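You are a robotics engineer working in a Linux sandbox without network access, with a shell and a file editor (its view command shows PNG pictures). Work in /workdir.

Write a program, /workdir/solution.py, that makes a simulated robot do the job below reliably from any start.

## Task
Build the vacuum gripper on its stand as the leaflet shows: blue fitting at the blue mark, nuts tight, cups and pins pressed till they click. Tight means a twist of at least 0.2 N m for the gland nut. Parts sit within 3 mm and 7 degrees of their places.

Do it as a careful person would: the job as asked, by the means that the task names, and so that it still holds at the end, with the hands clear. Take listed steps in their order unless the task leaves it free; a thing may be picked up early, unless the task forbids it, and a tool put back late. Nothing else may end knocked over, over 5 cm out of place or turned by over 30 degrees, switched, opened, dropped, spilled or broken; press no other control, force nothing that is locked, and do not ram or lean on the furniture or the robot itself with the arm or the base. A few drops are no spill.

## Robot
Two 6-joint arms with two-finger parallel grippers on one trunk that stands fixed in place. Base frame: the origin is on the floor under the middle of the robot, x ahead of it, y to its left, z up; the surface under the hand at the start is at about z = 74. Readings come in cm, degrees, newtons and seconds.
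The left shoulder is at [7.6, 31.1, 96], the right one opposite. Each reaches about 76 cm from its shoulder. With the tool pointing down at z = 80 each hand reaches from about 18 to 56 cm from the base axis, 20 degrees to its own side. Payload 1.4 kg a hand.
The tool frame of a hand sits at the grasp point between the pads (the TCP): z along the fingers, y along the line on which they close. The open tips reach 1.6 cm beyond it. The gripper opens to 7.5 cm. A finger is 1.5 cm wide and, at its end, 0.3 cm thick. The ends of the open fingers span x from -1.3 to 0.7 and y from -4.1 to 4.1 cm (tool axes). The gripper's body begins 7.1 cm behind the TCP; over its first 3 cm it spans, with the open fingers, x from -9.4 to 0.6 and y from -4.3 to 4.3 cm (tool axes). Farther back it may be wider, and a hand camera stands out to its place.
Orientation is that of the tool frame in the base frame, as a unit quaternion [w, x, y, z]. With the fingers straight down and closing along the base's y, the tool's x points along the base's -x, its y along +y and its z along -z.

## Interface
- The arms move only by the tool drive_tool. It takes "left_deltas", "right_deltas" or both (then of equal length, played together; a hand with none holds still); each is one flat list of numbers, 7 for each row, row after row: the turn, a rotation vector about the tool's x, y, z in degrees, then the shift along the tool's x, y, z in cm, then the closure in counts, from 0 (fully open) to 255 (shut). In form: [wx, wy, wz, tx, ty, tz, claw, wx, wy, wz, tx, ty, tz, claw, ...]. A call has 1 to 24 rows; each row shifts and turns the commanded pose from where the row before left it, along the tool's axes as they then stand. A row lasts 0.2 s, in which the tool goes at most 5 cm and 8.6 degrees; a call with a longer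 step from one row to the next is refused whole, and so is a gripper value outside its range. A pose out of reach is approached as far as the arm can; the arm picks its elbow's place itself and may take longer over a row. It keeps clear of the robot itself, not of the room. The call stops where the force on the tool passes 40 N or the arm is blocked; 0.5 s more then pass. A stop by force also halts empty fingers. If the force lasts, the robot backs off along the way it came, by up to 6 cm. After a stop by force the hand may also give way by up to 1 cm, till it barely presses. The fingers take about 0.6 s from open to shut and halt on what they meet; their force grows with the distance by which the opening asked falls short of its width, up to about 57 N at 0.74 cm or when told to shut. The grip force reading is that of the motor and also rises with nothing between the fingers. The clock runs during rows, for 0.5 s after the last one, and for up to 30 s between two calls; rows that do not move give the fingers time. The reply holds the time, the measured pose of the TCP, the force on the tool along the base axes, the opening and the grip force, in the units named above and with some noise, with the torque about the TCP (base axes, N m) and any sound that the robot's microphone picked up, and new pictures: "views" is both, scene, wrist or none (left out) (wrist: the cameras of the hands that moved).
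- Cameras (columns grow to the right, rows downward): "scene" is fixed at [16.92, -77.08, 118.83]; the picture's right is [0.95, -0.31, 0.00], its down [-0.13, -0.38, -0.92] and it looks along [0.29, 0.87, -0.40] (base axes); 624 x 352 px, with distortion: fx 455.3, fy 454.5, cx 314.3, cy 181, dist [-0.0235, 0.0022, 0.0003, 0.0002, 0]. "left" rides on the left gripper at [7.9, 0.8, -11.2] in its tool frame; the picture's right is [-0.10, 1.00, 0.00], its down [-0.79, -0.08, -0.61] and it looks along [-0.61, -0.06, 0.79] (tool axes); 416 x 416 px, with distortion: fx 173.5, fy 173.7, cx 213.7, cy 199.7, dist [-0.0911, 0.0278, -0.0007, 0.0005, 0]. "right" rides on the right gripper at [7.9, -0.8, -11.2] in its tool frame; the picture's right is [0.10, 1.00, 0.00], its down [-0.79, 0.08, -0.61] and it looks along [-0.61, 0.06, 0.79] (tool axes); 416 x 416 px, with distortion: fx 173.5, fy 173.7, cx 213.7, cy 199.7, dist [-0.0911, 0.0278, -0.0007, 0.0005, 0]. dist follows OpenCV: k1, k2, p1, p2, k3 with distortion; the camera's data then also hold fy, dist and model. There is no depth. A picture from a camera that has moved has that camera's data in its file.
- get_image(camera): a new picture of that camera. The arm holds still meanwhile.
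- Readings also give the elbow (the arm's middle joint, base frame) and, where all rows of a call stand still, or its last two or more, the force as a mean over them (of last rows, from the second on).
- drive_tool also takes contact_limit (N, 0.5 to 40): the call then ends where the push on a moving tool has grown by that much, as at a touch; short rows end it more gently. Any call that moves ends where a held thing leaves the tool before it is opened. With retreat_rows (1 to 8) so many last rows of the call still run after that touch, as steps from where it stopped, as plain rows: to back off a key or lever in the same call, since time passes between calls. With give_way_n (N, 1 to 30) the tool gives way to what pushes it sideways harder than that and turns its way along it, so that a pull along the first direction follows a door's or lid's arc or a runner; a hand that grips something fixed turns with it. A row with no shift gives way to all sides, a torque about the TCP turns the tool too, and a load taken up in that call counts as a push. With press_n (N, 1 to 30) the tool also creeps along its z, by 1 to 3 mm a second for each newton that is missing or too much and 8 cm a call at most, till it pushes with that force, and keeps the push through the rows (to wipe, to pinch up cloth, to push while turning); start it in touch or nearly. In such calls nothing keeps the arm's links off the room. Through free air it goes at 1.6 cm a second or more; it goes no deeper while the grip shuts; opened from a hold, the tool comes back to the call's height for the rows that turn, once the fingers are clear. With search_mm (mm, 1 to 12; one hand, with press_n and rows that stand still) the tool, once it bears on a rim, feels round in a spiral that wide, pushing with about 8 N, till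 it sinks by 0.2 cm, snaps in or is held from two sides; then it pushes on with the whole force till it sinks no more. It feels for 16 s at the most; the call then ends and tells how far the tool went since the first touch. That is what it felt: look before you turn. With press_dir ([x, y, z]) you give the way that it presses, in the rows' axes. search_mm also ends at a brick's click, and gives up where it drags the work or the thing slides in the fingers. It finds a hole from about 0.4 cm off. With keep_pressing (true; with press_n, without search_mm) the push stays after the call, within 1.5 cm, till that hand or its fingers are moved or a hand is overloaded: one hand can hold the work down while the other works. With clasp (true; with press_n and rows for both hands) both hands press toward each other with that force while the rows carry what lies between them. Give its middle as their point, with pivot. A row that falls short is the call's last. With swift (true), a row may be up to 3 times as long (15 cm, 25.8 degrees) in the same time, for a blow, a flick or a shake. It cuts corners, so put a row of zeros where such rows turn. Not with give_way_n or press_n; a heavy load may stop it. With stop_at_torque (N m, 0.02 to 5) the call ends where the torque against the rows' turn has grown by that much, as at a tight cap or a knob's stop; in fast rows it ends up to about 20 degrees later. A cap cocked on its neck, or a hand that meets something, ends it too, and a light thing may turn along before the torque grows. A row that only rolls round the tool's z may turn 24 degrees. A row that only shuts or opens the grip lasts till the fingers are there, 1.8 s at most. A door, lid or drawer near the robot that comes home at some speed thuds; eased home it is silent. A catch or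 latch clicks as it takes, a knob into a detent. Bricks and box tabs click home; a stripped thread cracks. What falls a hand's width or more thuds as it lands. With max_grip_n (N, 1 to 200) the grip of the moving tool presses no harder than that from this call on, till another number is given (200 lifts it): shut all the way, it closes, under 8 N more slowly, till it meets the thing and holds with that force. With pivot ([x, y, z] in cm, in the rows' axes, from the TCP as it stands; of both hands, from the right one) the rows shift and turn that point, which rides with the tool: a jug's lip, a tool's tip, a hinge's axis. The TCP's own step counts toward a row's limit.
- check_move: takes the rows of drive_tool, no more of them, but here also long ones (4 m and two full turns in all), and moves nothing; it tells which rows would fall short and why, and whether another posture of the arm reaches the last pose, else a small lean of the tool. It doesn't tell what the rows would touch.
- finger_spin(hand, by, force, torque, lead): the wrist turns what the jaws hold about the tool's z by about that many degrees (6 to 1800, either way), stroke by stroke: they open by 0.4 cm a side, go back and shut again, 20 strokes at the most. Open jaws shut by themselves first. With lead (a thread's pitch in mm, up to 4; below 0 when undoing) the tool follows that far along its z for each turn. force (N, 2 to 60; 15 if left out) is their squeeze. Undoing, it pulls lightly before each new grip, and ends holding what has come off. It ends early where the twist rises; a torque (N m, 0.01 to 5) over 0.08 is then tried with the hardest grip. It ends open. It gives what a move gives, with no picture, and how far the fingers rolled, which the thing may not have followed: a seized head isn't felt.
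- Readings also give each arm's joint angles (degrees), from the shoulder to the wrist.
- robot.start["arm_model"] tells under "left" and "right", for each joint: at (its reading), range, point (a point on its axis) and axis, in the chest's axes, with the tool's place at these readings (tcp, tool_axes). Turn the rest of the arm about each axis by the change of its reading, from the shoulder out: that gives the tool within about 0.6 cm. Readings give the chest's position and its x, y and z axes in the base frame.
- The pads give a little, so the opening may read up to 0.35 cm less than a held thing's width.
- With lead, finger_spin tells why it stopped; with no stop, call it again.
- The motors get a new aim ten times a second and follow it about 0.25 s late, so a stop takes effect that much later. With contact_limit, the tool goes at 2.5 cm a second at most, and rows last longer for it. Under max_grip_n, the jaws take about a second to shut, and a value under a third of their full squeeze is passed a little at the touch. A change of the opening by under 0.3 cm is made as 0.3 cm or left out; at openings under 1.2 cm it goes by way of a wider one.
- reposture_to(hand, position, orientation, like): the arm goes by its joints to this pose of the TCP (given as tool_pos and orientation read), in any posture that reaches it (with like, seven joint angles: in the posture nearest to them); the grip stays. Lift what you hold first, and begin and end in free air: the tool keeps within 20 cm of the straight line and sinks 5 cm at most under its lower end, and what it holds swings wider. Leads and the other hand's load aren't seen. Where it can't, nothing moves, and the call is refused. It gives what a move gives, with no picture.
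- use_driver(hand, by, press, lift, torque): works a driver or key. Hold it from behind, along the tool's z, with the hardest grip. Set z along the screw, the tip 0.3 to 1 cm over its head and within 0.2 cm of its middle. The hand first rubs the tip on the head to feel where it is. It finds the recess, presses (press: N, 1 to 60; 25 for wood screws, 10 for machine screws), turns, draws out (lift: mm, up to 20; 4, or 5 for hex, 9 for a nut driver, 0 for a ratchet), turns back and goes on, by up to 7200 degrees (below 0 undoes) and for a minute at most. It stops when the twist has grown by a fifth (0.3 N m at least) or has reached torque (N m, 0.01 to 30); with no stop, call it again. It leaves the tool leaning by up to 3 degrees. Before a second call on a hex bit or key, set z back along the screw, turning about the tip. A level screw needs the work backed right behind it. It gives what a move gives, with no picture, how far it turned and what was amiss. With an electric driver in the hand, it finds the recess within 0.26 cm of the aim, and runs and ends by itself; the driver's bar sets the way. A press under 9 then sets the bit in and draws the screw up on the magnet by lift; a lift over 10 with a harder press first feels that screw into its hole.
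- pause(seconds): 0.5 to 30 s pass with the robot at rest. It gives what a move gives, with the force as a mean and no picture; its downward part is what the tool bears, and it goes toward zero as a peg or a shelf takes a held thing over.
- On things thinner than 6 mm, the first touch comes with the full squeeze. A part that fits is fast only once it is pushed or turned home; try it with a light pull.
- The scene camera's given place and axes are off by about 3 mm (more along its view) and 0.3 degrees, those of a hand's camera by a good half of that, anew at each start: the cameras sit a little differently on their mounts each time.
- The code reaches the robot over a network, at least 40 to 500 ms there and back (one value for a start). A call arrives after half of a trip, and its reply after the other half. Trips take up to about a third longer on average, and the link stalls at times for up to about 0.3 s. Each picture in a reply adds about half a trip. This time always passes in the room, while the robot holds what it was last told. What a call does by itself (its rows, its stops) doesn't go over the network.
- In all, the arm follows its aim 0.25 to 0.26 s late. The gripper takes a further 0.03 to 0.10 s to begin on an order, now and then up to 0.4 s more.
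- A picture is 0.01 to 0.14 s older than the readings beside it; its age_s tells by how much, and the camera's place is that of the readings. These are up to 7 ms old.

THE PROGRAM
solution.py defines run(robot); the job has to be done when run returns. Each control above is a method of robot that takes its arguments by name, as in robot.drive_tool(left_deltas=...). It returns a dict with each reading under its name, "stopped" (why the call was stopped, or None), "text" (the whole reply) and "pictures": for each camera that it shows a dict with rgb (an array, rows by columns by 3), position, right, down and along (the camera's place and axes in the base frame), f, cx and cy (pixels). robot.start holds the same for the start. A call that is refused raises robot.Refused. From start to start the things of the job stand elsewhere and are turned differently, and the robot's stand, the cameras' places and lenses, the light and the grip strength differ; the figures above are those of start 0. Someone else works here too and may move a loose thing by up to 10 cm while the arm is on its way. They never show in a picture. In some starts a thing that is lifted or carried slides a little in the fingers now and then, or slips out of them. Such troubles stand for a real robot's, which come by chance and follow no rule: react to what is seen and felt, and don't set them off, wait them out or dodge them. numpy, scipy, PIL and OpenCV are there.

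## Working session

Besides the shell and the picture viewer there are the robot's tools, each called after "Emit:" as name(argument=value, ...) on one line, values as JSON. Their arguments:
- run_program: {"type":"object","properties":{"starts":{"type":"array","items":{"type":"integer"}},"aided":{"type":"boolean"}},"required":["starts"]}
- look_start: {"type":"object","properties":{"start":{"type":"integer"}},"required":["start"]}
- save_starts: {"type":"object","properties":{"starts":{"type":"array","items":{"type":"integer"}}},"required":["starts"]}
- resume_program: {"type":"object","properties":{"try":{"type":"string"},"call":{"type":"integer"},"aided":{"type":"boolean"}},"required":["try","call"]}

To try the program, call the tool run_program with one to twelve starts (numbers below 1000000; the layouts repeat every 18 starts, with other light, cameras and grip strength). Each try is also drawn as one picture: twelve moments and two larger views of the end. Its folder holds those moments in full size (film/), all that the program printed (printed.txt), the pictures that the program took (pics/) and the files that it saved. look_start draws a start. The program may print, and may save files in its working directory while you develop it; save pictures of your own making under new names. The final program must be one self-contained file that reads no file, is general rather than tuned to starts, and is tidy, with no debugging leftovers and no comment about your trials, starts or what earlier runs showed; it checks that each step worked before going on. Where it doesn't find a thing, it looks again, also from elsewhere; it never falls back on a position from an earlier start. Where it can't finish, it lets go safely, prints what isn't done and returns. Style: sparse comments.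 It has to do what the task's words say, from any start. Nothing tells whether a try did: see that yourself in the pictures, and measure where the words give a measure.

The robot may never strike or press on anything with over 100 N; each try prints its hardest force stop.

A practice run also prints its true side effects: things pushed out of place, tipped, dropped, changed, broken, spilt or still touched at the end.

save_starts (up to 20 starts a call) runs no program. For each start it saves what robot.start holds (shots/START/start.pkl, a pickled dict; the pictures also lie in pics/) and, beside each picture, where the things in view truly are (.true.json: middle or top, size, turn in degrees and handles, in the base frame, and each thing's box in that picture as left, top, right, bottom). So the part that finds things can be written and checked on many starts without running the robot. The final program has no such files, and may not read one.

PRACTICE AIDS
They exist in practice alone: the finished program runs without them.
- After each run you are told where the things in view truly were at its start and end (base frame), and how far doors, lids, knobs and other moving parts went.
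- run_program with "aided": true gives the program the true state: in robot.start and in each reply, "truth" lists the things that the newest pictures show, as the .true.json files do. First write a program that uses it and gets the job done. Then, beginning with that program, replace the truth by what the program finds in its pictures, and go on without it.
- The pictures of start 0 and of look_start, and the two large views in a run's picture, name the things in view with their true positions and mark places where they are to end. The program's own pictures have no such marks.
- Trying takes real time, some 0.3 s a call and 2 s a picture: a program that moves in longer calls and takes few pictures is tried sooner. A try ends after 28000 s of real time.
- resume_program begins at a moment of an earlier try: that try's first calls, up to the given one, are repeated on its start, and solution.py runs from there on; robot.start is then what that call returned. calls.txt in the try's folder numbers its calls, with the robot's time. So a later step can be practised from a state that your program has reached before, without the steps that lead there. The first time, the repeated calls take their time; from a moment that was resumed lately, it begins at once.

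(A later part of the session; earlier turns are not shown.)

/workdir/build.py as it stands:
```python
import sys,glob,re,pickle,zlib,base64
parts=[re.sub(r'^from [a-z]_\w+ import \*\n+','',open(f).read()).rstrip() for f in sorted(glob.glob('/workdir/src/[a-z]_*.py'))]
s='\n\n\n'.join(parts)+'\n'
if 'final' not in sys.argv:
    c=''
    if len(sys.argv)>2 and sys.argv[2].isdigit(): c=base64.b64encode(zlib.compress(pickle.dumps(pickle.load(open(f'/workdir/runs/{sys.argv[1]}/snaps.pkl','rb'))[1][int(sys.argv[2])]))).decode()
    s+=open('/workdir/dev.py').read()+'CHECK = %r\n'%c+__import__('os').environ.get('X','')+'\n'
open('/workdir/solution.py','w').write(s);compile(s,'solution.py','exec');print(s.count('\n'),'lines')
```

Emit:
run_program(starts=[122], aided=true)

```text
start 122: the program ran to its end; ended at 33 s after 6 calls; force stops 0; side effects: none; picture: runs/034_start122/film.png
truly, at the start (base frame, cm): gripper manifold middle [41.5, 14.5, 75.5], turned 129.0 degrees; cup stem middle [55.8, 44.7, 77.3], turned -54.0 degrees; cup stem middle [58.2, 41.5, 77.3], turned -54.0 degrees; cup stem middle [60.5, 38.3, 77.3], turned -54.0 degrees; cup stem middle [62.9, 35.0, 77.3], turned -54.0 degrees; gland nut middle [41.5, -11.2, 75.5], turned -101.0 degrees; suction cup middle [47.2, -12.3, 75.8], turned -101.0 degrees; gland nut middle [40.5, -15.9, 75.5], turned -101.0 degrees; suction cup middle [46.2, -17.0, 75.8], turned -101.0 degrees; gland nut middle [39.6, -20.6, 75.5], turned -101.0 degrees; suction cup middle [45.3, -21.7, 75.8], turned -101.0 degrees; gland nut middle [38.6, -25.3, 75.5], turned -101.0 degrees; suction cup middle [44.3, -26.4, 75.8], turned -101.0 degrees; centring pin middle [54.6, 38.8, 77.1], turned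 -54.0 degrees; centring pin middle [56.9, 35.6, 77.1], turned -54.0 degrees; cup board middle [42.8, -18.8, 74.7], turned -101.0 degrees
truly, at the end (base frame, cm): gripper manifold middle [41.5, 14.5, 75.5], turned 129.0 degrees; cup stem middle [55.8, 44.7, 77.3], turned -54.0 degrees; cup stem middle [58.2, 41.5, 77.3], turned -54.0 degrees; cup stem middle [60.5, 38.3, 77.3], turned -54.0 degrees; cup stem middle [62.9, 35.0, 77.3], turned -54.0 degrees; gland nut middle [41.5, -11.2, 75.5], turned -101.0 degrees; suction cup middle [47.2, -12.3, 75.8], turned -101.0 degrees; gland nut middle [40.5, -15.9, 75.5], turned -101.0 degrees; suction cup middle [46.2, -17.0, 75.8], turned -101.0 degrees; gland nut middle [39.6, -20.6, 75.5], turned -101.0 degrees; suction cup middle [45.3, -21.7, 75.8], turned -101.0 degrees; gland nut middle [38.6, -25.3, 75.5], turned -101.0 degrees; suction cup middle [44.3, -26.4, 75.8], turned -101.0 degrees; centring pin middle [54.6, 38.8, 77.1], turned -54.0 degrees; centring pin middle [56.9, 35.6, 77.1], turned -54.0 degrees; white plug middle [35.3, 60.4, 74.6], turned 177.0 degrees
The manifold is not on the stand: the manifold is out of reach.
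Not done: filter at -9 cm, filter at -3 cm, filter at +3 cm, filter at +9 cm, stem at -9 cm, stem at -3 cm, stem at +3 cm, stem at +9 cm, nut at -9 cm, twist at -9 cm, nut at -3 cm, twist at -3 cm, nut at +3 cm, twist at +3 cm, nut at +9 cm, twist at +9 cm, cup at -9 cm, cup at -3 cm, cup at +3 cm, cup at +9 cm, pin at -6 cm, pin at +6 cm.
```

```bash
cd /workdir; python build.py final; cp solution.py old/final_035.py; md5sum solution.py; ls runs | sed 's/.*start//' | sort -n | uniq | tr '\n' ' '
```

```text
1699 lines
4e1da3d530fb6cd5dd5e4daf01689a81  solution.py
0 1 2 4 5 7 10 14 17 18 19 20 21 22 27 28 29 30 32 33 34 35 36 39 40 41 42 44 45 47 48 49 51 52 53 55 56 57 58 60 61 62 63 65 67 69 71 72 73 74 75 76 77 78 79 80 81 82 83 84 85 86 87 88 89 92 94 96 97 98 104 105 107 109 110 112 114 115 116 118 120 121 122 1003 1004 1007 1038 1130 2001 2003 2007 2008 2009 2014 2016 
```

Emit:
run_program(starts=[123,124,125,126,127,128,129,130,131,132,133,134])

```text
start 123: the program ran to its end; ended at 1563 s after 633 calls; force stops 0; side effects: none; picture: runs/035_start123/film.png
truly, at the start (base frame, cm): gripper manifold middle [60.6, 12.3, 75.5], turned 93.0 degrees; bronze filter middle [40.4, 46.6, 76.4], turned -98.0 degrees; cup stem middle [49.3, 45.4, 77.3], turned -98.0 degrees; bronze filter middle [39.9, 42.7, 76.4], turned -98.0 degrees; cup stem middle [48.8, 41.5, 77.3], turned -98.0 degrees; bronze filter middle [39.3, 38.7, 76.4], turned -98.0 degrees; cup stem middle [48.3, 37.5, 77.3], turned -98.0 degrees; bronze filter middle [38.8, 34.8, 76.4], turned -98.0 degrees; cup stem middle [47.7, 33.5, 77.3], turned -98.0 degrees; gland nut middle [35.4, -6.8, 75.5], turned -62.0 degrees; suction cup middle [40.5, -4.1,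 75.8], turned -62.0 degrees; gland nut middle [37.7, -11.0, 75.5], turned -62.0 degrees; suction cup middle [42.8, -8.3, 75.8], turned -62.0 degrees; gland nut middle [39.9, -15.3, 75.5], turned -62.0 degrees; suction cup middle [45.0, -12.6, 75.8], turned -62.0 degrees; gland nut middle [42.1, -19.5, 75.5], turned -62.0 degrees
truly, at the end (base frame, cm): gripper manifold middle [51.0, 12.6, 78.1], turned -90.0 degrees; cup stem middle [51.9, 21.8, 81.1], turned -121.0 degrees; cup stem middle [51.9, 15.6, 81.1], turned -125.0 degrees; cup stem middle [51.8, 9.5, 81.1], turned -125.0 degrees; cup stem middle [51.8, 3.4, 81.1], turned -123.0 degrees; gland nut middle [51.8, 21.8, 79.7], turned -56.0 degrees; suction cup middle [51.9, 21.8, 84.0], turned -42.0 degrees; gland nut middle [51.8, 15.6, 79.7], turned -108.0 degrees; suction cup middle [51.9, 15.6, 84.0], turned -40.0 degrees; gland nut middle [51.8, 9.5, 79.7], turned -46.0 degrees; suction cup middle [51.8, 9.5, 84.0], turned -29.0 degrees; gland nut middle [51.8, 3.3, 79.7], turned -58.0 degrees; suction cup middle [51.8, 3.4, 84.0], turned -42.0 degrees; centring pin middle [51.8, 18.7, 79.9], turned -107.0 degrees; centring pin middle [51.8, 6.4, 79.9], turned -107.0 degrees; stem rack middle [44.1, 40.1, 74.9], turned -98.0 degrees
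The vacuum gripper is built.

start 124: the program ran to its end; ended at 1580 s after 644 calls; force stops 0; side effects: none; picture: runs/035_start124/film.png
truly, at the start (base frame, cm): gripper manifold middle [40.9, 8.8, 75.5], turned -101.0 degrees; bronze filter middle [43.7, 45.3, 76.4], turned -74.0 degrees; cup stem middle [52.4, 47.8, 77.3], turned -74.0 degrees; bronze filter middle [44.9, 41.4, 76.4], turned -74.0 degrees; cup stem middle [53.5, 43.9, 77.3], turned -74.0 degrees; bronze filter middle [46.0, 37.6, 76.4], turned -74.0 degrees; cup stem middle [54.6, 40.1, 77.3], turned -74.0 degrees; bronze filter middle [47.1, 33.7, 76.4], turned -74.0 degrees; cup stem middle [55.7, 36.3, 77.3], turned -74.0 degrees; gland nut middle [36.3, -9.1, 75.5], turned -85.0 degrees; suction cup middle [42.0, -8.6, 75.8], turned -85.0 degrees; gland nut middle [36.7, -13.9, 75.5], turned -85.0 degrees; suction cup middle [42.4, -13.4, 75.8], turned -85.0 degrees; gland nut middle [37.1, -18.7, 75.5], turned -85.0 degrees; suction cup middle [42.9, -18.2, 75.8], turned -85.0 degrees; gland nut middle [37.5, -23.4, 75.5], turned -85.0 degrees
truly, at the end (base frame, cm): gripper manifold middle [51.0, 12.5, 78.1], turned -90.0 degrees; cup stem middle [51.8, 21.7, 81.1], turned -98.0 degrees; cup stem middle [51.8, 15.5, 81.1], turned -101.0 degrees; cup stem middle [51.9, 9.4, 81.1], turned -101.0 degrees; cup stem middle [51.8, 3.3, 81.1], turned -104.0 degrees; gland nut middle [51.8, 21.7, 79.7], turned -81.0 degrees; suction cup middle [51.9, 21.7, 84.0], turned -54.0 degrees; gland nut middle [51.8, 15.5, 79.7], turned -137.0 degrees; suction cup middle [51.8, 15.5, 84.0], turned -55.0 degrees; gland nut middle [51.8, 9.4, 79.7], turned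 -59.0 degrees; suction cup middle [51.9, 9.4, 84.0], turned -45.0 degrees; gland nut middle [51.8, 3.2, 79.7], turned -69.0 degrees; suction cup middle [51.8, 3.2, 84.0], turned -67.0 degrees; centring pin middle [51.8, 18.6, 79.9], turned -84.0 degrees; centring pin middle [51.8, 6.3, 79.9], turned -85.0 degrees; stem rack middle [49.7, 40.7, 74.9], turned -74.0 degrees
The vacuum gripper is built.

start 125: the program ran to its end; ended at 1728 s after 757 calls; force stops 0; side effects: none; picture: runs/035_start125/film.png
truly, at the start (base frame, cm): gripper manifold middle [26.2, -1.6, 75.5], turned 46.0 degrees; bronze filter middle [38.7, 24.8, 76.4], turned -89.0 degrees; cup stem middle [47.7, 25.0, 77.3], turned -89.0 degrees; bronze filter middle [38.8, 20.8, 76.4], turned -89.0 degrees; cup stem middle [47.8, 21.0, 77.3], turned -89.0 degrees; bronze filter middle [38.9, 16.8, 76.4], turned -89.0 degrees; cup stem middle [47.9, 17.0, 77.3], turned -89.0 degrees; bronze filter middle [39.0, 12.8, 76.4], turned -89.0 degrees; cup stem middle [48.0, 13.0, 77.3], turned -89.0 degrees; gland nut middle [34.6, -26.2, 75.5], turned -108.0 degrees; suction cup middle [40.1, -28.0, 75.8], turned -108.0 degrees; gland nut middle [33.1, -30.8, 75.5], turned -108.0 degrees; suction cup middle [38.6, -32.6, 75.8], turned -108.0 degrees; gland nut middle [31.6, -35.4, 75.5], turned -108.0 degrees; suction cup middle [37.1, -37.2, 75.8], turned -108.0 degrees; gland nut middle [30.1, -39.9, 75.5], turned -108.0 degrees
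truly, at the end (base frame, cm): gripper manifold middle [41.0, -7.5, 78.1], turned -90.0 degrees; cup stem middle [41.8, 1.7, 81.1], turned -112.0 degrees; cup stem middle [41.8, -4.4, 81.1], turned -108.0 degrees; cup stem middle [41.9, -10.5, 81.1], turned -124.0 degrees; cup stem middle [41.9, -16.7, 81.1], turned -123.0 degrees; gland nut middle [41.9, 1.8, 79.7], turned -111.0 degrees; suction cup middle [41.8, 1.7, 84.0], turned -87.0 degrees; gland nut middle [41.8, -4.4, 79.7], turned -106.0 degrees; suction cup middle [41.8, -4.5, 84.0], turned -89.0 degrees; gland nut middle [41.8, -10.5, 79.7], turned -116.0 degrees; suction cup middle [41.9, -10.5, 84.0], turned -87.0 degrees; gland nut middle [41.8, -16.7, 79.7], turned -75.0 degrees; suction cup middle [41.9, -16.7, 84.0], turned -87.0 degrees; centring pin middle [41.8, -1.3, 80.0], turned -78.0 degrees; centring pin middle [41.8, -13.6, 80.0], turned -126.0 degrees; cup board middle [35.0, -33.9, 74.7], turned -108.0 degrees
The vacuum gripper is built.

start 126: the program ran to its end; ended at 1651 s after 620 calls; force stops 0; side effects: none; picture: runs/035_start126/film.png
truly, at the start (base frame, cm): gripper manifold middle [31.5, 8.1, 75.5], turned 91.0 degrees; bronze filter middle [46.4, 35.9, 76.4], turned -102.0 degrees; cup stem middle [55.2, 34.0, 77.3], turned -102.0 degrees; bronze filter middle [45.5, 32.0, 76.4], turned -102.0 degrees; cup stem middle [54.3, 30.1, 77.3], turned -102.0 degrees; bronze filter middle [44.7, 28.1, 76.4], turned -102.0 degrees; cup stem middle [53.5, 26.2, 77.3], turned -102.0 degrees; bronze filter middle [43.8, 24.2, 76.4], turned -102.0 degrees; cup stem middle [52.6, 22.3, 77.3], turned -102.0 degrees; gland nut middle [44.3,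 -16.4, 75.5], turned -104.0 degrees; suction cup middle [49.9, -17.8, 75.8], turned -104.0 degrees; gland nut middle [43.1, -21.0, 75.5], turned -104.0 degrees; suction cup middle [48.7, -22.5, 75.8], turned -104.0 degrees; gland nut middle [41.9, -25.7, 75.5], turned -104.0 degrees; suction cup middle [47.6, -27.1, 75.8], turned -104.0 degrees; gland nut middle [40.8, -30.3, 75.5], turned -104.0 degrees
truly, at the end (base frame, cm): gripper manifold middle [46.0, 2.5, 78.1], turned -90.0 degrees; cup stem middle [46.9, 11.7, 81.1], turned -114.0 degrees; cup stem middle [46.9, 5.5, 81.1], turned -124.0 degrees; cup stem middle [46.9, -0.5, 81.1], turned -124.0 degrees; cup stem middle [46.9, -6.7, 81.1], turned -148.0 degrees; gland nut middle [46.8, 11.7, 79.7], turned -93.0 degrees; suction cup middle [46.9, 11.7, 84.0], turned -73.0 degrees; gland nut middle [46.8, 5.6, 79.7], turned -113.0 degrees; suction cup middle [46.9, 5.5, 84.0], turned -85.0 degrees; gland nut middle [46.8, -0.6, 79.7], turned -100.0 degrees; suction cup middle [46.9, -0.5, 84.0], turned -83.0 degrees; gland nut middle [46.8, -6.7, 79.7], turned -102.0 degrees; suction cup middle [46.9, -6.7, 84.0], turned -85.0 degrees; centring pin middle [46.9, 8.7, 79.9], turned -103.0 degrees; centring pin middle [46.9, -3.6, 79.9], turned -101.0 degrees; cup board middle [45.2, -24.0, 74.7], turned -104.0 degrees
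The vacuum gripper is built.

start 127: the program did not end by itself; ended at 21551 s after 9479 calls; force stops 9, the hardest at 65 N; side effects: gr pin is still touched; picture: runs/035_start127/film.png
truly, at the start (base frame, cm): gripper manifold middle [24.5, 8.9, 75.5], turned 98.0 degrees; bronze filter middle [27.3, 36.1, 76.4], turned -61.0 degrees; cup stem middle [35.2, 40.4, 77.3], turned -61.0 degrees; bronze filter middle [29.2, 32.5, 76.4], turned -61.0 degrees; cup stem middle [37.1, 36.8, 77.3], turned -61.0 degrees; bronze filter middle [31.1, 29.0, 76.4], turned -61.0 degrees; cup stem middle [39.0, 33.3, 77.3], turned -61.0 degrees; bronze filter middle [33.0, 25.5, 76.4], turned -61.0 degrees; cup stem middle [40.9, 29.8, 77.3], turned -61.0 degrees; gland nut middle [22.6, -9.7, 75.5], turned -83.0 degrees; suction cup middle [28.3, -9.1, 75.8], turned -83.0 degrees; gland nut middle [23.1, -14.5, 75.5], turned -83.0 degrees; suction cup middle [28.9, -13.8, 75.8], turned -83.0 degrees; gland nut middle [23.6, -19.3, 75.5], turned -83.0 degrees; suction cup middle [29.4, -18.6, 75.8], turned -83.0 degrees; gland nut middle [24.2, -24.0, 75.5], turned -83.0 degrees
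truly, at the end (base frame, cm): gripper manifold middle [32.7, 5.9, 76.0], turned -55.0 degrees; cup stem middle [28.0, 13.9, 78.7], turned -46.0 degrees; cup stem middle [31.4, 8.8, 78.9], turned -62.0 degrees; cup stem middle [34.9, 3.8, 79.2], turned -45.0 degrees; cup stem middle [38.4, -1.2, 79.4], turned -58.0 degrees; gland nut middle [28.0, 13.9, 77.2], turned -11.0 degrees; suction cup middle [25.3, 12.9, 74.7], turned -164.0 degrees; gland nut middle [31.5, 8.9, 77.5], turned 7.0 degrees; suction cup middle [27.7, 10.2, 74.7], turned 126.0 degrees; gland nut middle [35.0, 3.8, 77.7], turned -136.0 degrees; suction cup middle [28.5, 1.8, 75.0], turned -141.0 degrees; gland nut middle [38.5, -1.2, 77.9], turned -126.0 degrees; suction cup middle [25.9, 10.8, 74.7], turned 156.0 degrees; centring pin middle [31.0, 33.1, 76.4], turned -61.0 degrees; centring pin middle [41.5, -3.2, 79.0], turned -128.0 degrees; cup board middle [26.2, -16.5, 74.7], turned -83.0 degrees
Gave up at -9 cm along the manifold: something is in the way of the arm.
Gave up at -3 cm along the manifold: a cup has fallen over.
Gave up at +3 cm along the manifold: a cup does not go in.
Gave up at +9 cm along the manifold: a cup does not go in.
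Gave up at -6 cm along the manifold: a pin does not go in.

start 128: the program ran to its end; ended at 1569 s after 641 calls; force stops 0; side effects: none; picture: runs/035_start128/film.png
truly, at the start (base frame, cm): gripper manifold middle [50.8, -15.8, 75.5], turned -91.0 degrees; bronze filter middle [22.8, 30.8, 76.4], turned -98.0 degrees; cup stem middle [31.7, 29.5, 77.3], turned -98.0 degrees; bronze filter middle [22.3, 26.8, 76.4], turned -98.0 degrees; cup stem middle [31.2, 25.5, 77.3], turned -98.0 degrees; bronze filter middle [21.7, 22.8, 76.4], turned -98.0 degrees; cup stem middle [30.6, 21.6, 77.3], turned -98.0 degrees; bronze filter middle [21.2, 18.9, 76.4], turned -98.0 degrees; cup stem middle [30.1, 17.6, 77.3], turned -98.0 degrees; gland nut middle [30.0, -11.5, 75.5], turned -93.0 degrees; suction cup middle [35.8, -11.8, 75.8], turned -93.0 degrees; gland nut middle [29.7, -16.3, 75.5], turned -93.0 degrees; suction cup middle [35.5, -16.6, 75.8], turned -93.0 degrees; gland nut middle [29.4, -21.1, 75.5], turned -93.0 degrees; suction cup middle [35.2, -21.4, 75.8], turned -93.0 degrees; gland nut middle [29.2, -25.8, 75.5], turned -93.0 degrees
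truly, at the end (base frame, cm): gripper manifold middle [41.0, 7.5, 78.1], turned -90.0 degrees; cup stem middle [41.9, 16.7, 81.1], turned -104.0 degrees; cup stem middle [41.8, 10.6, 81.1], turned -122.0 degrees; cup stem middle [41.8, 4.4, 81.1], turned -87.0 degrees; cup stem middle [41.9, -1.7, 81.1], turned -81.0 degrees; gland nut middle [41.8, 16.8, 79.7], turned -80.0 degrees; suction cup middle [41.9, 16.8, 84.0], turned -61.0 degrees; gland nut middle [41.8, 10.6, 79.7], turned -81.0 degrees; suction cup middle [41.8, 10.6, 84.0], turned -55.0 degrees; gland nut middle [41.8, 4.5, 79.7], turned -168.0 degrees; suction cup middle [41.8, 4.4, 84.0], turned -75.0 degrees; gland nut middle [41.8, -1.7, 79.7], turned -143.0 degrees; suction cup middle [41.9, -1.7, 84.0], turned -85.0 degrees; centring pin middle [41.9, 13.7, 79.9], turned -30.0 degrees; centring pin middle [41.8, 1.4, 79.9], turned -29.0 degrees; stem rack middle [26.5, 24.2, 74.9], turned -98.0 degrees
The vacuum gripper is built.

start 129: the program ran to its end; ended at 1525 s after 698 calls; force stops 0; side effects: none; picture: runs/035_start129/film.png
truly, at the start (base frame, cm): gripper manifold middle [32.0, 3.7, 75.5], turned 48.0 degrees; bronze filter middle [37.5, 32.1, 76.4], turned -105.0 degrees; cup stem middle [46.2, 29.7, 77.3], turned -105.0 degrees; bronze filter middle [36.5, 28.2, 76.4], turned -105.0 degrees; cup stem middle [45.2, 25.8, 77.3], turned -105.0 degrees; bronze filter middle [35.4, 24.3, 76.4], turned -105.0 degrees; cup stem middle [44.1, 22.0, 77.3], turned -105.0 degrees; bronze filter middle [34.4, 20.5, 76.4], turned -105.0 degrees; cup stem middle [43.1, 18.1, 77.3], turned -105.0 degrees; gland nut middle [51.7, -23.0, 75.5], turned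 -95.0 degrees; suction cup middle [57.5, -23.5, 75.8], turned -95.0 degrees; gland nut middle [51.4, -27.8, 75.5], turned -95.0 degrees; suction cup middle [57.1, -28.2, 75.8], turned -95.0 degrees; gland nut middle [51.0, -32.6, 75.5], turned -95.0 degrees; suction cup middle [56.8, -33.0, 75.8], turned -95.0 degrees; gland nut middle [50.6, -37.4, 75.5], turned -95.0 degrees
truly, at the end (base frame, cm): gripper manifold middle [46.0, -2.5, 78.1], turned -90.0 degrees; cup stem middle [46.9, 6.7, 81.1], turned -122.0 degrees; cup stem middle [46.9, 0.6, 81.1], turned -126.0 degrees; cup stem middle [46.9, -5.5, 81.1], turned -124.0 degrees; cup stem middle [46.8, -11.7, 81.1], turned -133.0 degrees; gland nut middle [46.8, 6.8, 79.7], turned -79.0 degrees; suction cup middle [46.9, 6.8, 84.0], turned -65.0 degrees; gland nut middle [46.8, 0.6, 79.7], turned -104.0 degrees; suction cup middle [46.9, 0.6, 84.0], turned -74.0 degrees; gland nut middle [46.8, -5.5, 79.7], turned -90.0 degrees; suction cup middle [46.9, -5.5, 84.0], turned -84.0 degrees; gland nut middle [46.8, -11.7, 79.7], turned -104.0 degrees; suction cup middle [46.8, -11.7, 84.0], turned -83.0 degrees; centring pin middle [46.9, 3.7, 79.9], turned -104.0 degrees; centring pin middle [46.9, -8.6, 79.9], turned -104.0 degrees; stem rack middle [40.3, 25.1, 74.9], turned -105.0 degrees
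The vacuum gripper is built.

start 130: the program ran to its end; ended at 1472 s after 612 calls; force stops 0; side effects: none; picture: runs/035_start130/film.png
truly, at the start (base frame, cm): gripper manifold middle [23.7, 8.6, 75.5], turned 85.0 degrees; bronze filter middle [22.4, 36.5, 76.4], turned -91.0 degrees; cup stem middle [31.4, 36.4, 77.3], turned -91.0 degrees; bronze filter middle [22.3, 32.5, 76.4], turned -91.0 degrees; cup stem middle [31.3, 32.4, 77.3], turned -91.0 degrees; bronze filter middle [22.3, 28.5, 76.4], turned -91.0 degrees; cup stem middle [31.3, 28.4, 77.3], turned -91.0 degrees; bronze filter middle [22.3, 24.5, 76.4], turned -91.0 degrees; cup stem middle [31.3, 24.4, 77.3], turned -91.0 degrees; gland nut middle [40.1, -13.6, 75.5], turned -97.0 degrees; suction cup middle [45.8, -14.3, 75.8], turned -97.0 degrees; gland nut middle [39.5, -18.3, 75.5], turned -97.0 degrees; suction cup middle [45.2, -19.0, 75.8], turned -97.0 degrees; gland nut middle [38.9, -23.1, 75.5], turned -97.0 degrees; suction cup middle [44.6, -23.8, 75.8], turned -97.0 degrees; gland nut middle [38.3, -27.8, 75.5], turned -97.0 degrees
truly, at the end (base frame, cm): gripper manifold middle [41.0, 7.6, 78.1], turned -90.0 degrees; cup stem middle [41.8, 16.8, 81.1], turned -111.0 degrees; cup stem middle [41.9, 10.6, 81.1], turned -113.0 degrees; cup stem middle [41.8, 4.5, 81.1], turned -144.0 degrees; cup stem middle [41.9, -1.6, 81.1], turned -78.0 degrees; gland nut middle [41.8, 16.8, 79.7], turned -84.0 degrees; suction cup middle [41.8, 16.8, 84.0], turned -66.0 degrees; gland nut middle [41.8, 10.6, 79.7], turned -84.0 degrees; suction cup middle [41.9, 10.6, 84.0], turned -68.0 degrees; gland nut middle [41.8, 4.5, 79.7], turned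 -92.0 degrees; suction cup middle [41.8, 4.5, 84.0], turned -69.0 degrees; gland nut middle [41.9, -1.7, 79.7], turned -92.0 degrees; suction cup middle [41.9, -1.6, 84.0], turned -75.0 degrees; centring pin middle [41.8, 13.7, 79.9], turned -160.0 degrees; centring pin middle [41.9, 1.4, 79.9], turned -22.0 degrees; stem rack middle [26.9, 30.4, 74.9], turned -91.0 degrees
The vacuum gripper is built.

start 131: the program ran to its end; ended at 1374 s after 618 calls; force stops 0; side effects: none; picture: runs/035_start131/film.png
truly, at the start (base frame, cm): gripper manifold middle [25.1, 4.5, 75.5], turned -60.0 degrees; bronze filter middle [34.2, 40.3, 76.4], turned -109.0 degrees; cup stem middle [42.7, 37.4, 77.3], turned -109.0 degrees; bronze filter middle [32.9, 36.5, 76.4], turned -109.0 degrees; cup stem middle [41.4, 33.6, 77.3], turned -109.0 degrees; bronze filter middle [31.6, 32.7, 76.4], turned -109.0 degrees; cup stem middle [40.1, 29.8, 77.3], turned -109.0 degrees; bronze filter middle [30.3, 28.9, 76.4], turned -109.0 degrees; cup stem middle [38.8, 26.0, 77.3], turned -109.0 degrees; gland nut middle [36.7, -18.3, 75.5], turned -76.0 degrees; suction cup middle [42.4, -16.9, 75.8], turned -76.0 degrees; gland nut middle [37.9, -22.9, 75.5], turned -76.0 degrees; suction cup middle [43.5, -21.6, 75.8], turned -76.0 degrees; gland nut middle [39.0, -27.6, 75.5], turned -76.0 degrees; suction cup middle [44.6, -26.2, 75.8], turned -76.0 degrees; gland nut middle [40.1, -32.2, 75.5], turned -76.0 degrees
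truly, at the end (base frame, cm): gripper manifold middle [41.0, 2.6, 78.1], turned -90.0 degrees; cup stem middle [41.8, 11.8, 81.1], turned -124.0 degrees; cup stem middle [41.8, 5.6, 81.1], turned -125.0 degrees; cup stem middle [41.8, -0.5, 81.1], turned -126.0 degrees; cup stem middle [41.8, -6.7, 81.1], turned -131.0 degrees; gland nut middle [41.8, 11.8, 79.7], turned -65.0 degrees; suction cup middle [41.8, 11.8, 84.0], turned -48.0 degrees; gland nut middle [41.8, 5.6, 79.7], turned -63.0 degrees; suction cup middle [41.8, 5.5, 84.0], turned -47.0 degrees; gland nut middle [41.8, -6.7, 79.7], turned -79.0 degrees; suction cup middle [41.8, -0.5, 84.0], turned -56.0 degrees; gland nut middle [41.8, -0.5, 79.7], turned -73.0 degrees; suction cup middle [41.8, -6.7, 84.0], turned -64.0 degrees; centring pin middle [41.8, 8.7, 80.0], turned -106.0 degrees; centring pin middle [41.8, -3.6, 79.9], turned -107.0 degrees; red plug middle [24.0, 54.2, 74.6], turned 177.0 degrees
The vacuum gripper is built.

start 132: the program ran to its end; ended at 1744 s after 716 calls; force stops 0; side effects: none; picture: runs/035_start132/film.png
truly, at the start (base frame, cm): gripper manifold middle [31.0, -8.0, 75.5], turned 93.0 degrees; bronze filter middle [41.2, 34.5, 76.4], turned -128.0 degrees; cup stem middle [48.3, 29.0, 77.3], turned -128.0 degrees; bronze filter middle [38.7, 31.4, 76.4], turned -128.0 degrees; cup stem middle [45.8, 25.8, 77.3], turned -128.0 degrees; bronze filter middle [36.3, 28.2, 76.4], turned -128.0 degrees; cup stem middle [43.3, 22.7, 77.3], turned -128.0 degrees; bronze filter middle [33.8, 25.1, 76.4], turned -128.0 degrees; cup stem middle [40.9, 19.5, 77.3], turned -128.0 degrees; gland nut middle [49.6, -21.9, 75.5],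 turned -97.0 degrees; suction cup middle [55.3, -22.6, 75.8], turned -97.0 degrees; gland nut middle [48.9, -26.6, 75.5], turned -97.0 degrees; suction cup middle [54.7, -27.4, 75.8], turned -97.0 degrees; gland nut middle [48.3, -31.4, 75.5], turned -97.0 degrees; suction cup middle [54.1, -32.2, 75.8], turned -97.0 degrees; gland nut middle [47.7, -36.2, 75.5], turned -97.0 degrees
truly, at the end (base frame, cm): gripper manifold middle [51.0, -2.5, 78.1], turned -90.0 degrees; cup stem middle [51.9, 6.7, 81.1], turned -146.0 degrees; cup stem middle [51.9, 0.6, 81.1], turned -146.0 degrees; cup stem middle [51.8, -5.6, 81.1], turned -146.0 degrees; cup stem middle [51.8, -11.7, 81.1], turned -169.0 degrees; gland nut middle [51.8, 6.8, 79.7], turned -84.0 degrees; suction cup middle [51.9, 6.7, 84.0], turned -68.0 degrees; gland nut middle [51.8, 0.6, 79.7], turned -115.0 degrees; suction cup middle [51.9, 0.6, 84.0], turned -67.0 degrees; gland nut middle [51.8, -5.5, 79.7], turned -110.0 degrees; suction cup middle [51.8, -5.6, 84.0], turned -79.0 degrees; gland nut middle [51.9, -11.7, 79.7], turned -104.0 degrees; suction cup middle [51.8, -11.7, 84.0], turned -76.0 degrees; centring pin middle [51.8, 3.7, 79.9], turned -127.0 degrees; centring pin middle [51.8, -8.6, 79.9], turned -136.0 degrees; white plug middle [30.3, 50.4, 74.6], turned 177.0 degrees
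The vacuum gripper is built.

start 133: the program ran to its end; ended at 10486 s after 6795 calls; force stops 0; side effects: none; picture: runs/035_start133/film.png
truly, at the start (base frame, cm): gripper manifold middle [27.9, -3.1, 75.5], turned 93.0 degrees; bronze filter middle [20.9, 33.8, 76.4], turned -64.0 degrees; cup stem middle [29.0, 37.7, 77.3], turned -64.0 degrees; bronze filter middle [22.6, 30.2, 76.4], turned -64.0 degrees; cup stem middle [30.7, 34.1, 77.3], turned -64.0 degrees; bronze filter middle [24.3, 26.6, 76.4], turned -64.0 degrees; cup stem middle [32.4, 30.5, 77.3], turned -64.0 degrees; bronze filter middle [26.1, 23.0, 76.4], turned -64.0 degrees; cup stem middle [34.2, 26.9, 77.3], turned -64.0 degrees; gland nut middle [40.4, -16.8, 75.5], turned -90.0 degrees; suction cup middle [46.2, -16.7, 75.8], turned -90.0 degrees; gland nut middle [40.5, -21.6, 75.5], turned -90.0 degrees; suction cup middle [46.3, -21.5, 75.8], turned -90.0 degrees; gland nut middle [40.5, -26.4, 75.5], turned -90.0 degrees; suction cup middle [46.3, -26.3, 75.8], turned -90.0 degrees; gland nut middle [40.5, -31.2, 75.5], turned -90.0 degrees
truly, at the end (base frame, cm): gripper manifold middle [41.0, 2.5, 78.1], turned -90.0 degrees; cup stem middle [41.8, 11.7, 81.1], turned -124.0 degrees; cup stem middle [41.9, 5.5, 81.1], turned -124.0 degrees; cup stem middle [41.9, -0.6, 81.1], turned -79.0 degrees; cup stem middle [41.9, -6.8, 81.1], turned -79.0 degrees; gland nut middle [27.8, 12.4, 74.7], turned 9.0 degrees; suction cup middle [46.2, -16.7, 75.8], turned -90.0 degrees; gland nut middle [40.5, -21.6, 75.5], turned -90.0 degrees; suction cup middle [46.3, -21.5, 75.8], turned -90.0 degrees; gland nut middle [40.5, -26.4, 75.5], turned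 -90.0 degrees; suction cup middle [46.3, -26.3, 75.8], turned -90.0 degrees; gland nut middle [40.5, -31.2, 75.5], turned -90.0 degrees; suction cup middle [46.3, -31.1, 75.8], turned -90.0 degrees; centring pin middle [41.8, 8.6, 79.9], turned -47.0 degrees; centring pin middle [41.9, -3.7, 79.9], turned -26.0 degrees; stem rack middle [27.6, 30.4, 74.9], turned -64.0 degrees
Gave up at -9 cm along the manifold: a nut does not go in.
Gave up at -3 cm along the manifold: a nut does not go in.
Gave up at +3 cm along the manifold: a nut does not go in.
Gave up at +9 cm along the manifold: a nut does not go in.
Not done: nut at -9 cm, twist at -9 cm, nut at -3 cm, twist at -3 cm, nut at +3 cm, twist at +3 cm, nut at +9 cm, twist at +9 cm, cup at -9 cm, cup at -3 cm, cup at +3 cm, cup at +9 cm.

start 134: the program ran to its end; ended at 1462 s after 692 calls; force stops 0; side effects: none; picture: runs/035_start134/film.png
truly, at the start (base frame, cm): gripper manifold middle [31.7, 1.2, 75.5], turned 100.0 degrees; bronze filter middle [33.7, 29.7, 76.4], turned -93.0 degrees; cup stem middle [42.7, 29.3, 77.3], turned -93.0 degrees; bronze filter middle [33.5, 25.7, 76.4], turned -93.0 degrees; cup stem middle [42.5, 25.3, 77.3], turned -93.0 degrees; bronze filter middle [33.4, 21.7, 76.4], turned -93.0 degrees; cup stem middle [42.3, 21.3, 77.3], turned -93.0 degrees; cup stem middle [42.2, 17.3, 77.3], turned -93.0 degrees; gland nut middle [53.0, -23.6, 75.5], turned -90.0 degrees; suction cup middle [58.8, -23.6, 75.8], turned -90.0 degrees; gland nut middle [53.1, -28.4, 75.5], turned -90.0 degrees; suction cup middle [58.9, -28.4, 75.8], turned -90.0 degrees; gland nut middle [53.1, -33.2, 75.5], turned -90.0 degrees; suction cup middle [58.9,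 -33.2, 75.8], turned -90.0 degrees; gland nut middle [53.1, -38.0, 75.5], turned -90.0 degrees; suction cup middle [58.9, -38.0, 75.8], turned -90.0 degrees
truly, at the end (base frame, cm): gripper manifold middle [51.0, -2.4, 78.1], turned -90.0 degrees; cup stem middle [51.8, 6.8, 81.1], turned -112.0 degrees; cup stem middle [51.8, 0.7, 81.1], turned -124.0 degrees; cup stem middle [51.9, -5.5, 81.1], turned -104.0 degrees; cup stem middle [51.8, -11.6, 81.1], turned -126.0 degrees; gland nut middle [51.8, 6.8, 79.7], turned -91.0 degrees; suction cup middle [51.8, 6.8, 84.0], turned -57.0 degrees; gland nut middle [51.8, 0.6, 79.7], turned -77.0 degrees; suction cup middle [51.8, 0.6, 84.0], turned -68.0 degrees; gland nut middle [51.8, -5.5, 79.7], turned -85.0 degrees; suction cup middle [51.9, -5.5, 84.0], turned -68.0 degrees; gland nut middle [51.8, -11.7, 79.7], turned -86.0 degrees; suction cup middle [51.8, -11.6, 84.0], turned -68.0 degrees; centring pin middle [51.9, 3.7, 79.9], turned -82.0 degrees; centring pin middle [51.9, -8.6, 79.9], turned -143.0 degrees; white plug middle [30.3, 50.4, 74.6], turned 177.0 degrees
The vacuum gripper is built.
```

```bash
cd /workdir; for s in 127 133; do d=runs/035_start$s; ls $d/pics | wc -l; ls $d/pics | grep png | sed 's/_.*//' | sort -n | awk 'NR%25==1' | tr '\n' ' '; echo; sed -n '1,4p' $d/calls.txt | cut -c1-250; grep -n -i "stop\|thud\|snap" $d/calls.txt | grep -vi "stop_at" | head -12 | cut -c1-200; done
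```

```text
7180
000 072 136 203 311 430 550 625 691 747 839 882 934 1024 1076 1109 1172 1260 1309 1340 1405 1492 1536 1566 1632 1716 1761 1791 1853 1942 1983 2015 2080 2168 2201 2237 2268 2301 2335 2370 2402 2433 2464 2495 2528 2559 2590 2624 2657 2689 2722 2754 2786 2819 2846 2880 2913 2947 2981 3034 3066 3120 3153 3198 3266 3362 3403 3498 3563 3632 3723 3769 3861 3924 3991 4088 4124 4214 4287 4351 4434 4477 4568 4642 4698 4785 4837 4916 4994 5045 5132 5190 5263 5351 5394 5480 5544 5612 5706 5743 5832 5900 5962 6057 6102 6188 6265 6318 6407 6456 6531 6613 6664 6749 6842 6940 7033 7127 7232 7320 7419 7509 7601 7700 7792 7895 7985 8089 8181 8269 8367 8454 8550 8635 8730 8822 8908 9002 9092 9186 9276 9365 9450 9534 
1 3.9 s drive_tool
2 5.9 s drive_tool
3 20.4 s drive_tool
4 26.6 s drive_tool
4042
000 068 141 208 282 380 482 558 645 726 802 878 961 1036 1124 1217 1306 1387 1472 1549 1628 1706 1799 1876 1958 2031 2110 2192 2276 2356 2455 2550 2638 2731 2828 2921 3015 3108 3187 3264 3344 3426 3524 3603 3692 3768 3861 3934 4017 4108 4187 4270 4362 4455 4554 4636 4715 4803 4885 4987 5082 5157 5241 5328 5412 5484 5568 5659 5741 5843 5926 6025 6107 6204 6298 6391 6485 6573 6652 6750 6829 
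1 3.8 s drive_tool
2 6.0 s drive_tool
3 23.6 s drive_tool
4 26.1 s drive_tool
```

View /workdir/runs/035_start133/film.png

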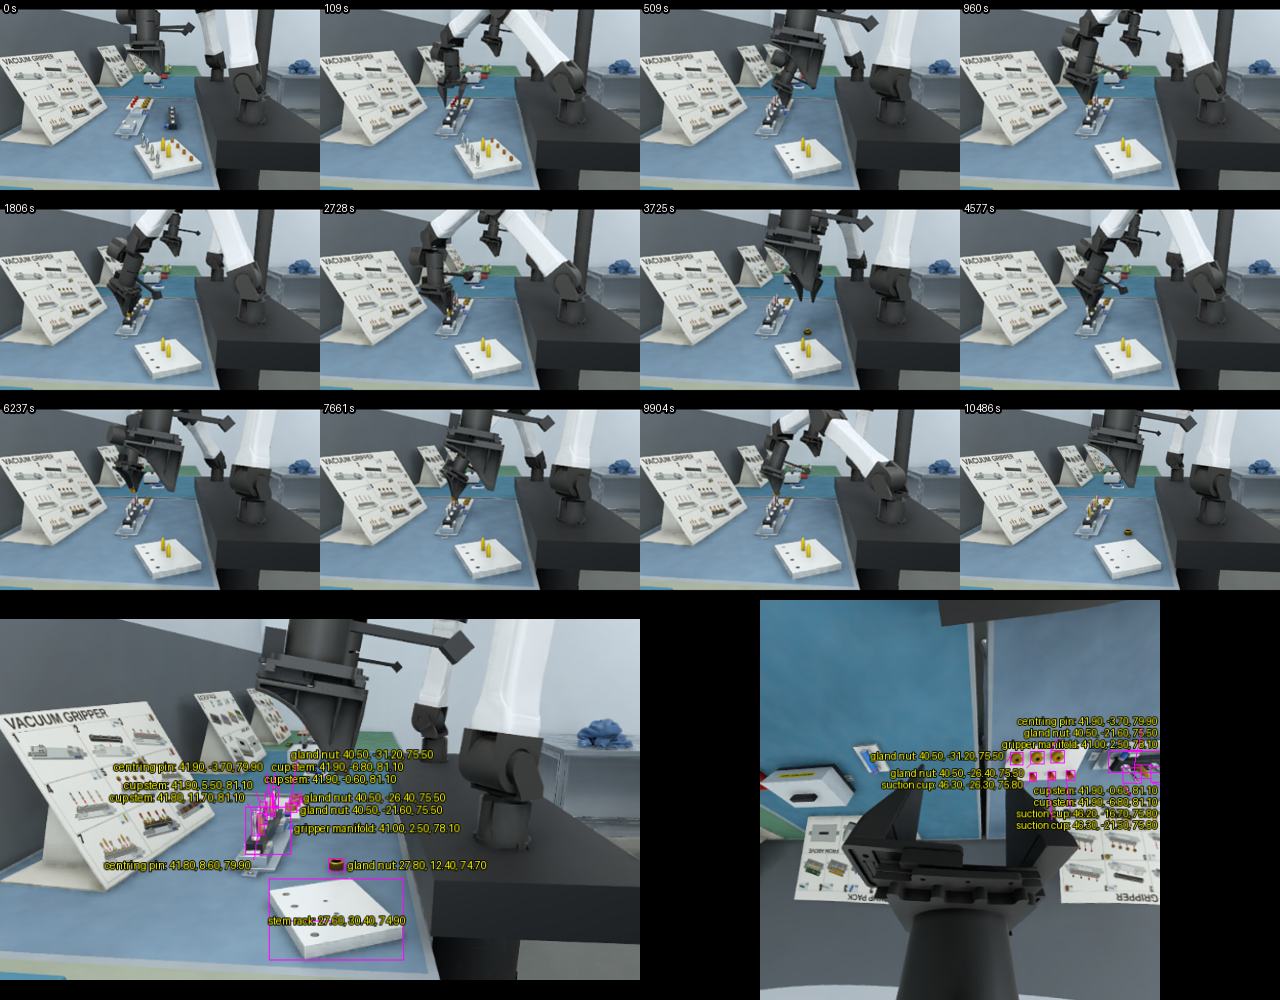

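View /workdir/runs/035_start127/film.png

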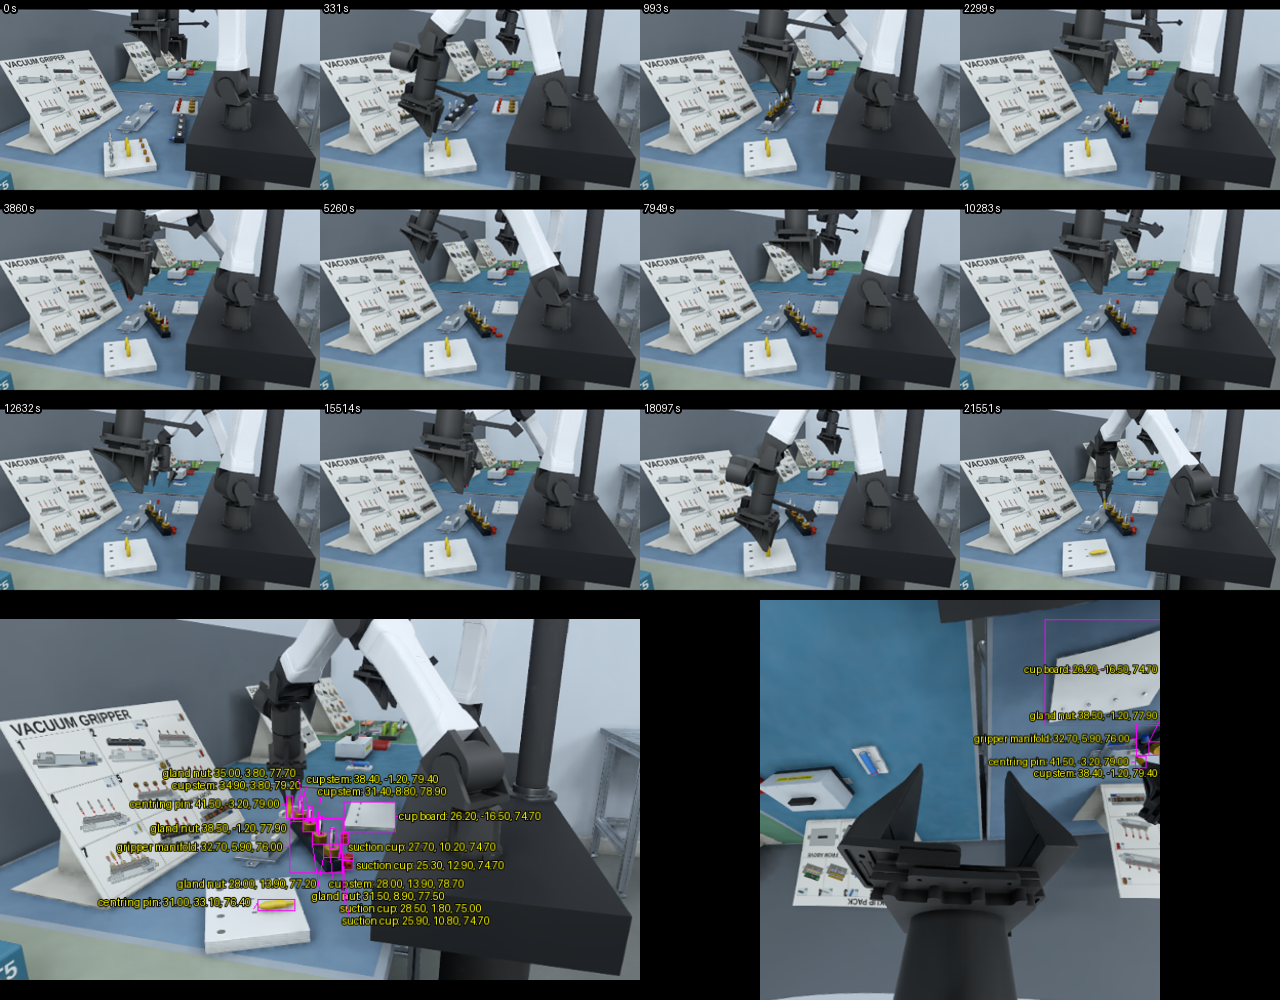

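```bash
cd /workdir; cat > pm.py <<'E'
import sys,glob,cv2,numpy as np
d,a,b,step,mode,out=sys.argv[1],*map(int,sys.argv[2:5]),sys.argv[5],sys.argv[6]
F=sorted((int(f.split('/')[-1].split('_')[0]),f) for f in glob.glob(f'runs/{d}/pics/*.png'))
ims=[]
for n,f in [x for x in F if a<=x[0]<=b][::step][:40]:
    im=cv2.imread(f);im=(im[110:230,150:270] if mode=='tip' else im[20:280,78:338])[::-1,::-1];im=cv2.resize(im,(200,200),interpolation=cv2.INTER_CUBIC)
    cv2.putText(im,f'{n}{f.split("_")[-1][0]}',(3,14),0,.5,(0,255,255),2);ims.append(im)
while len(ims)%8: ims.append(ims[0]*0)
cv2.imwrite(out,np.vstack([np.hstack(ims[i:i+8]) for i in range(0,len(ims),8)]))
E
python pm.py 035_start133 195 330 1 tip v/a.png; python pm.py 035_start127 520 660 1 full v/b.png; grep -E "^(480|500|520|540|560|600|650) " runs/035_start127/calls.txt
```

```text
480 1088.5 s drive_tool
500 1137.1 s drive_tool
520 1170.2 s drive_tool
540 1203.5 s drive_tool
560 1243.8 s drive_tool
600 1317.7 s drive_tool
650 1463.2 s drive_tool
```

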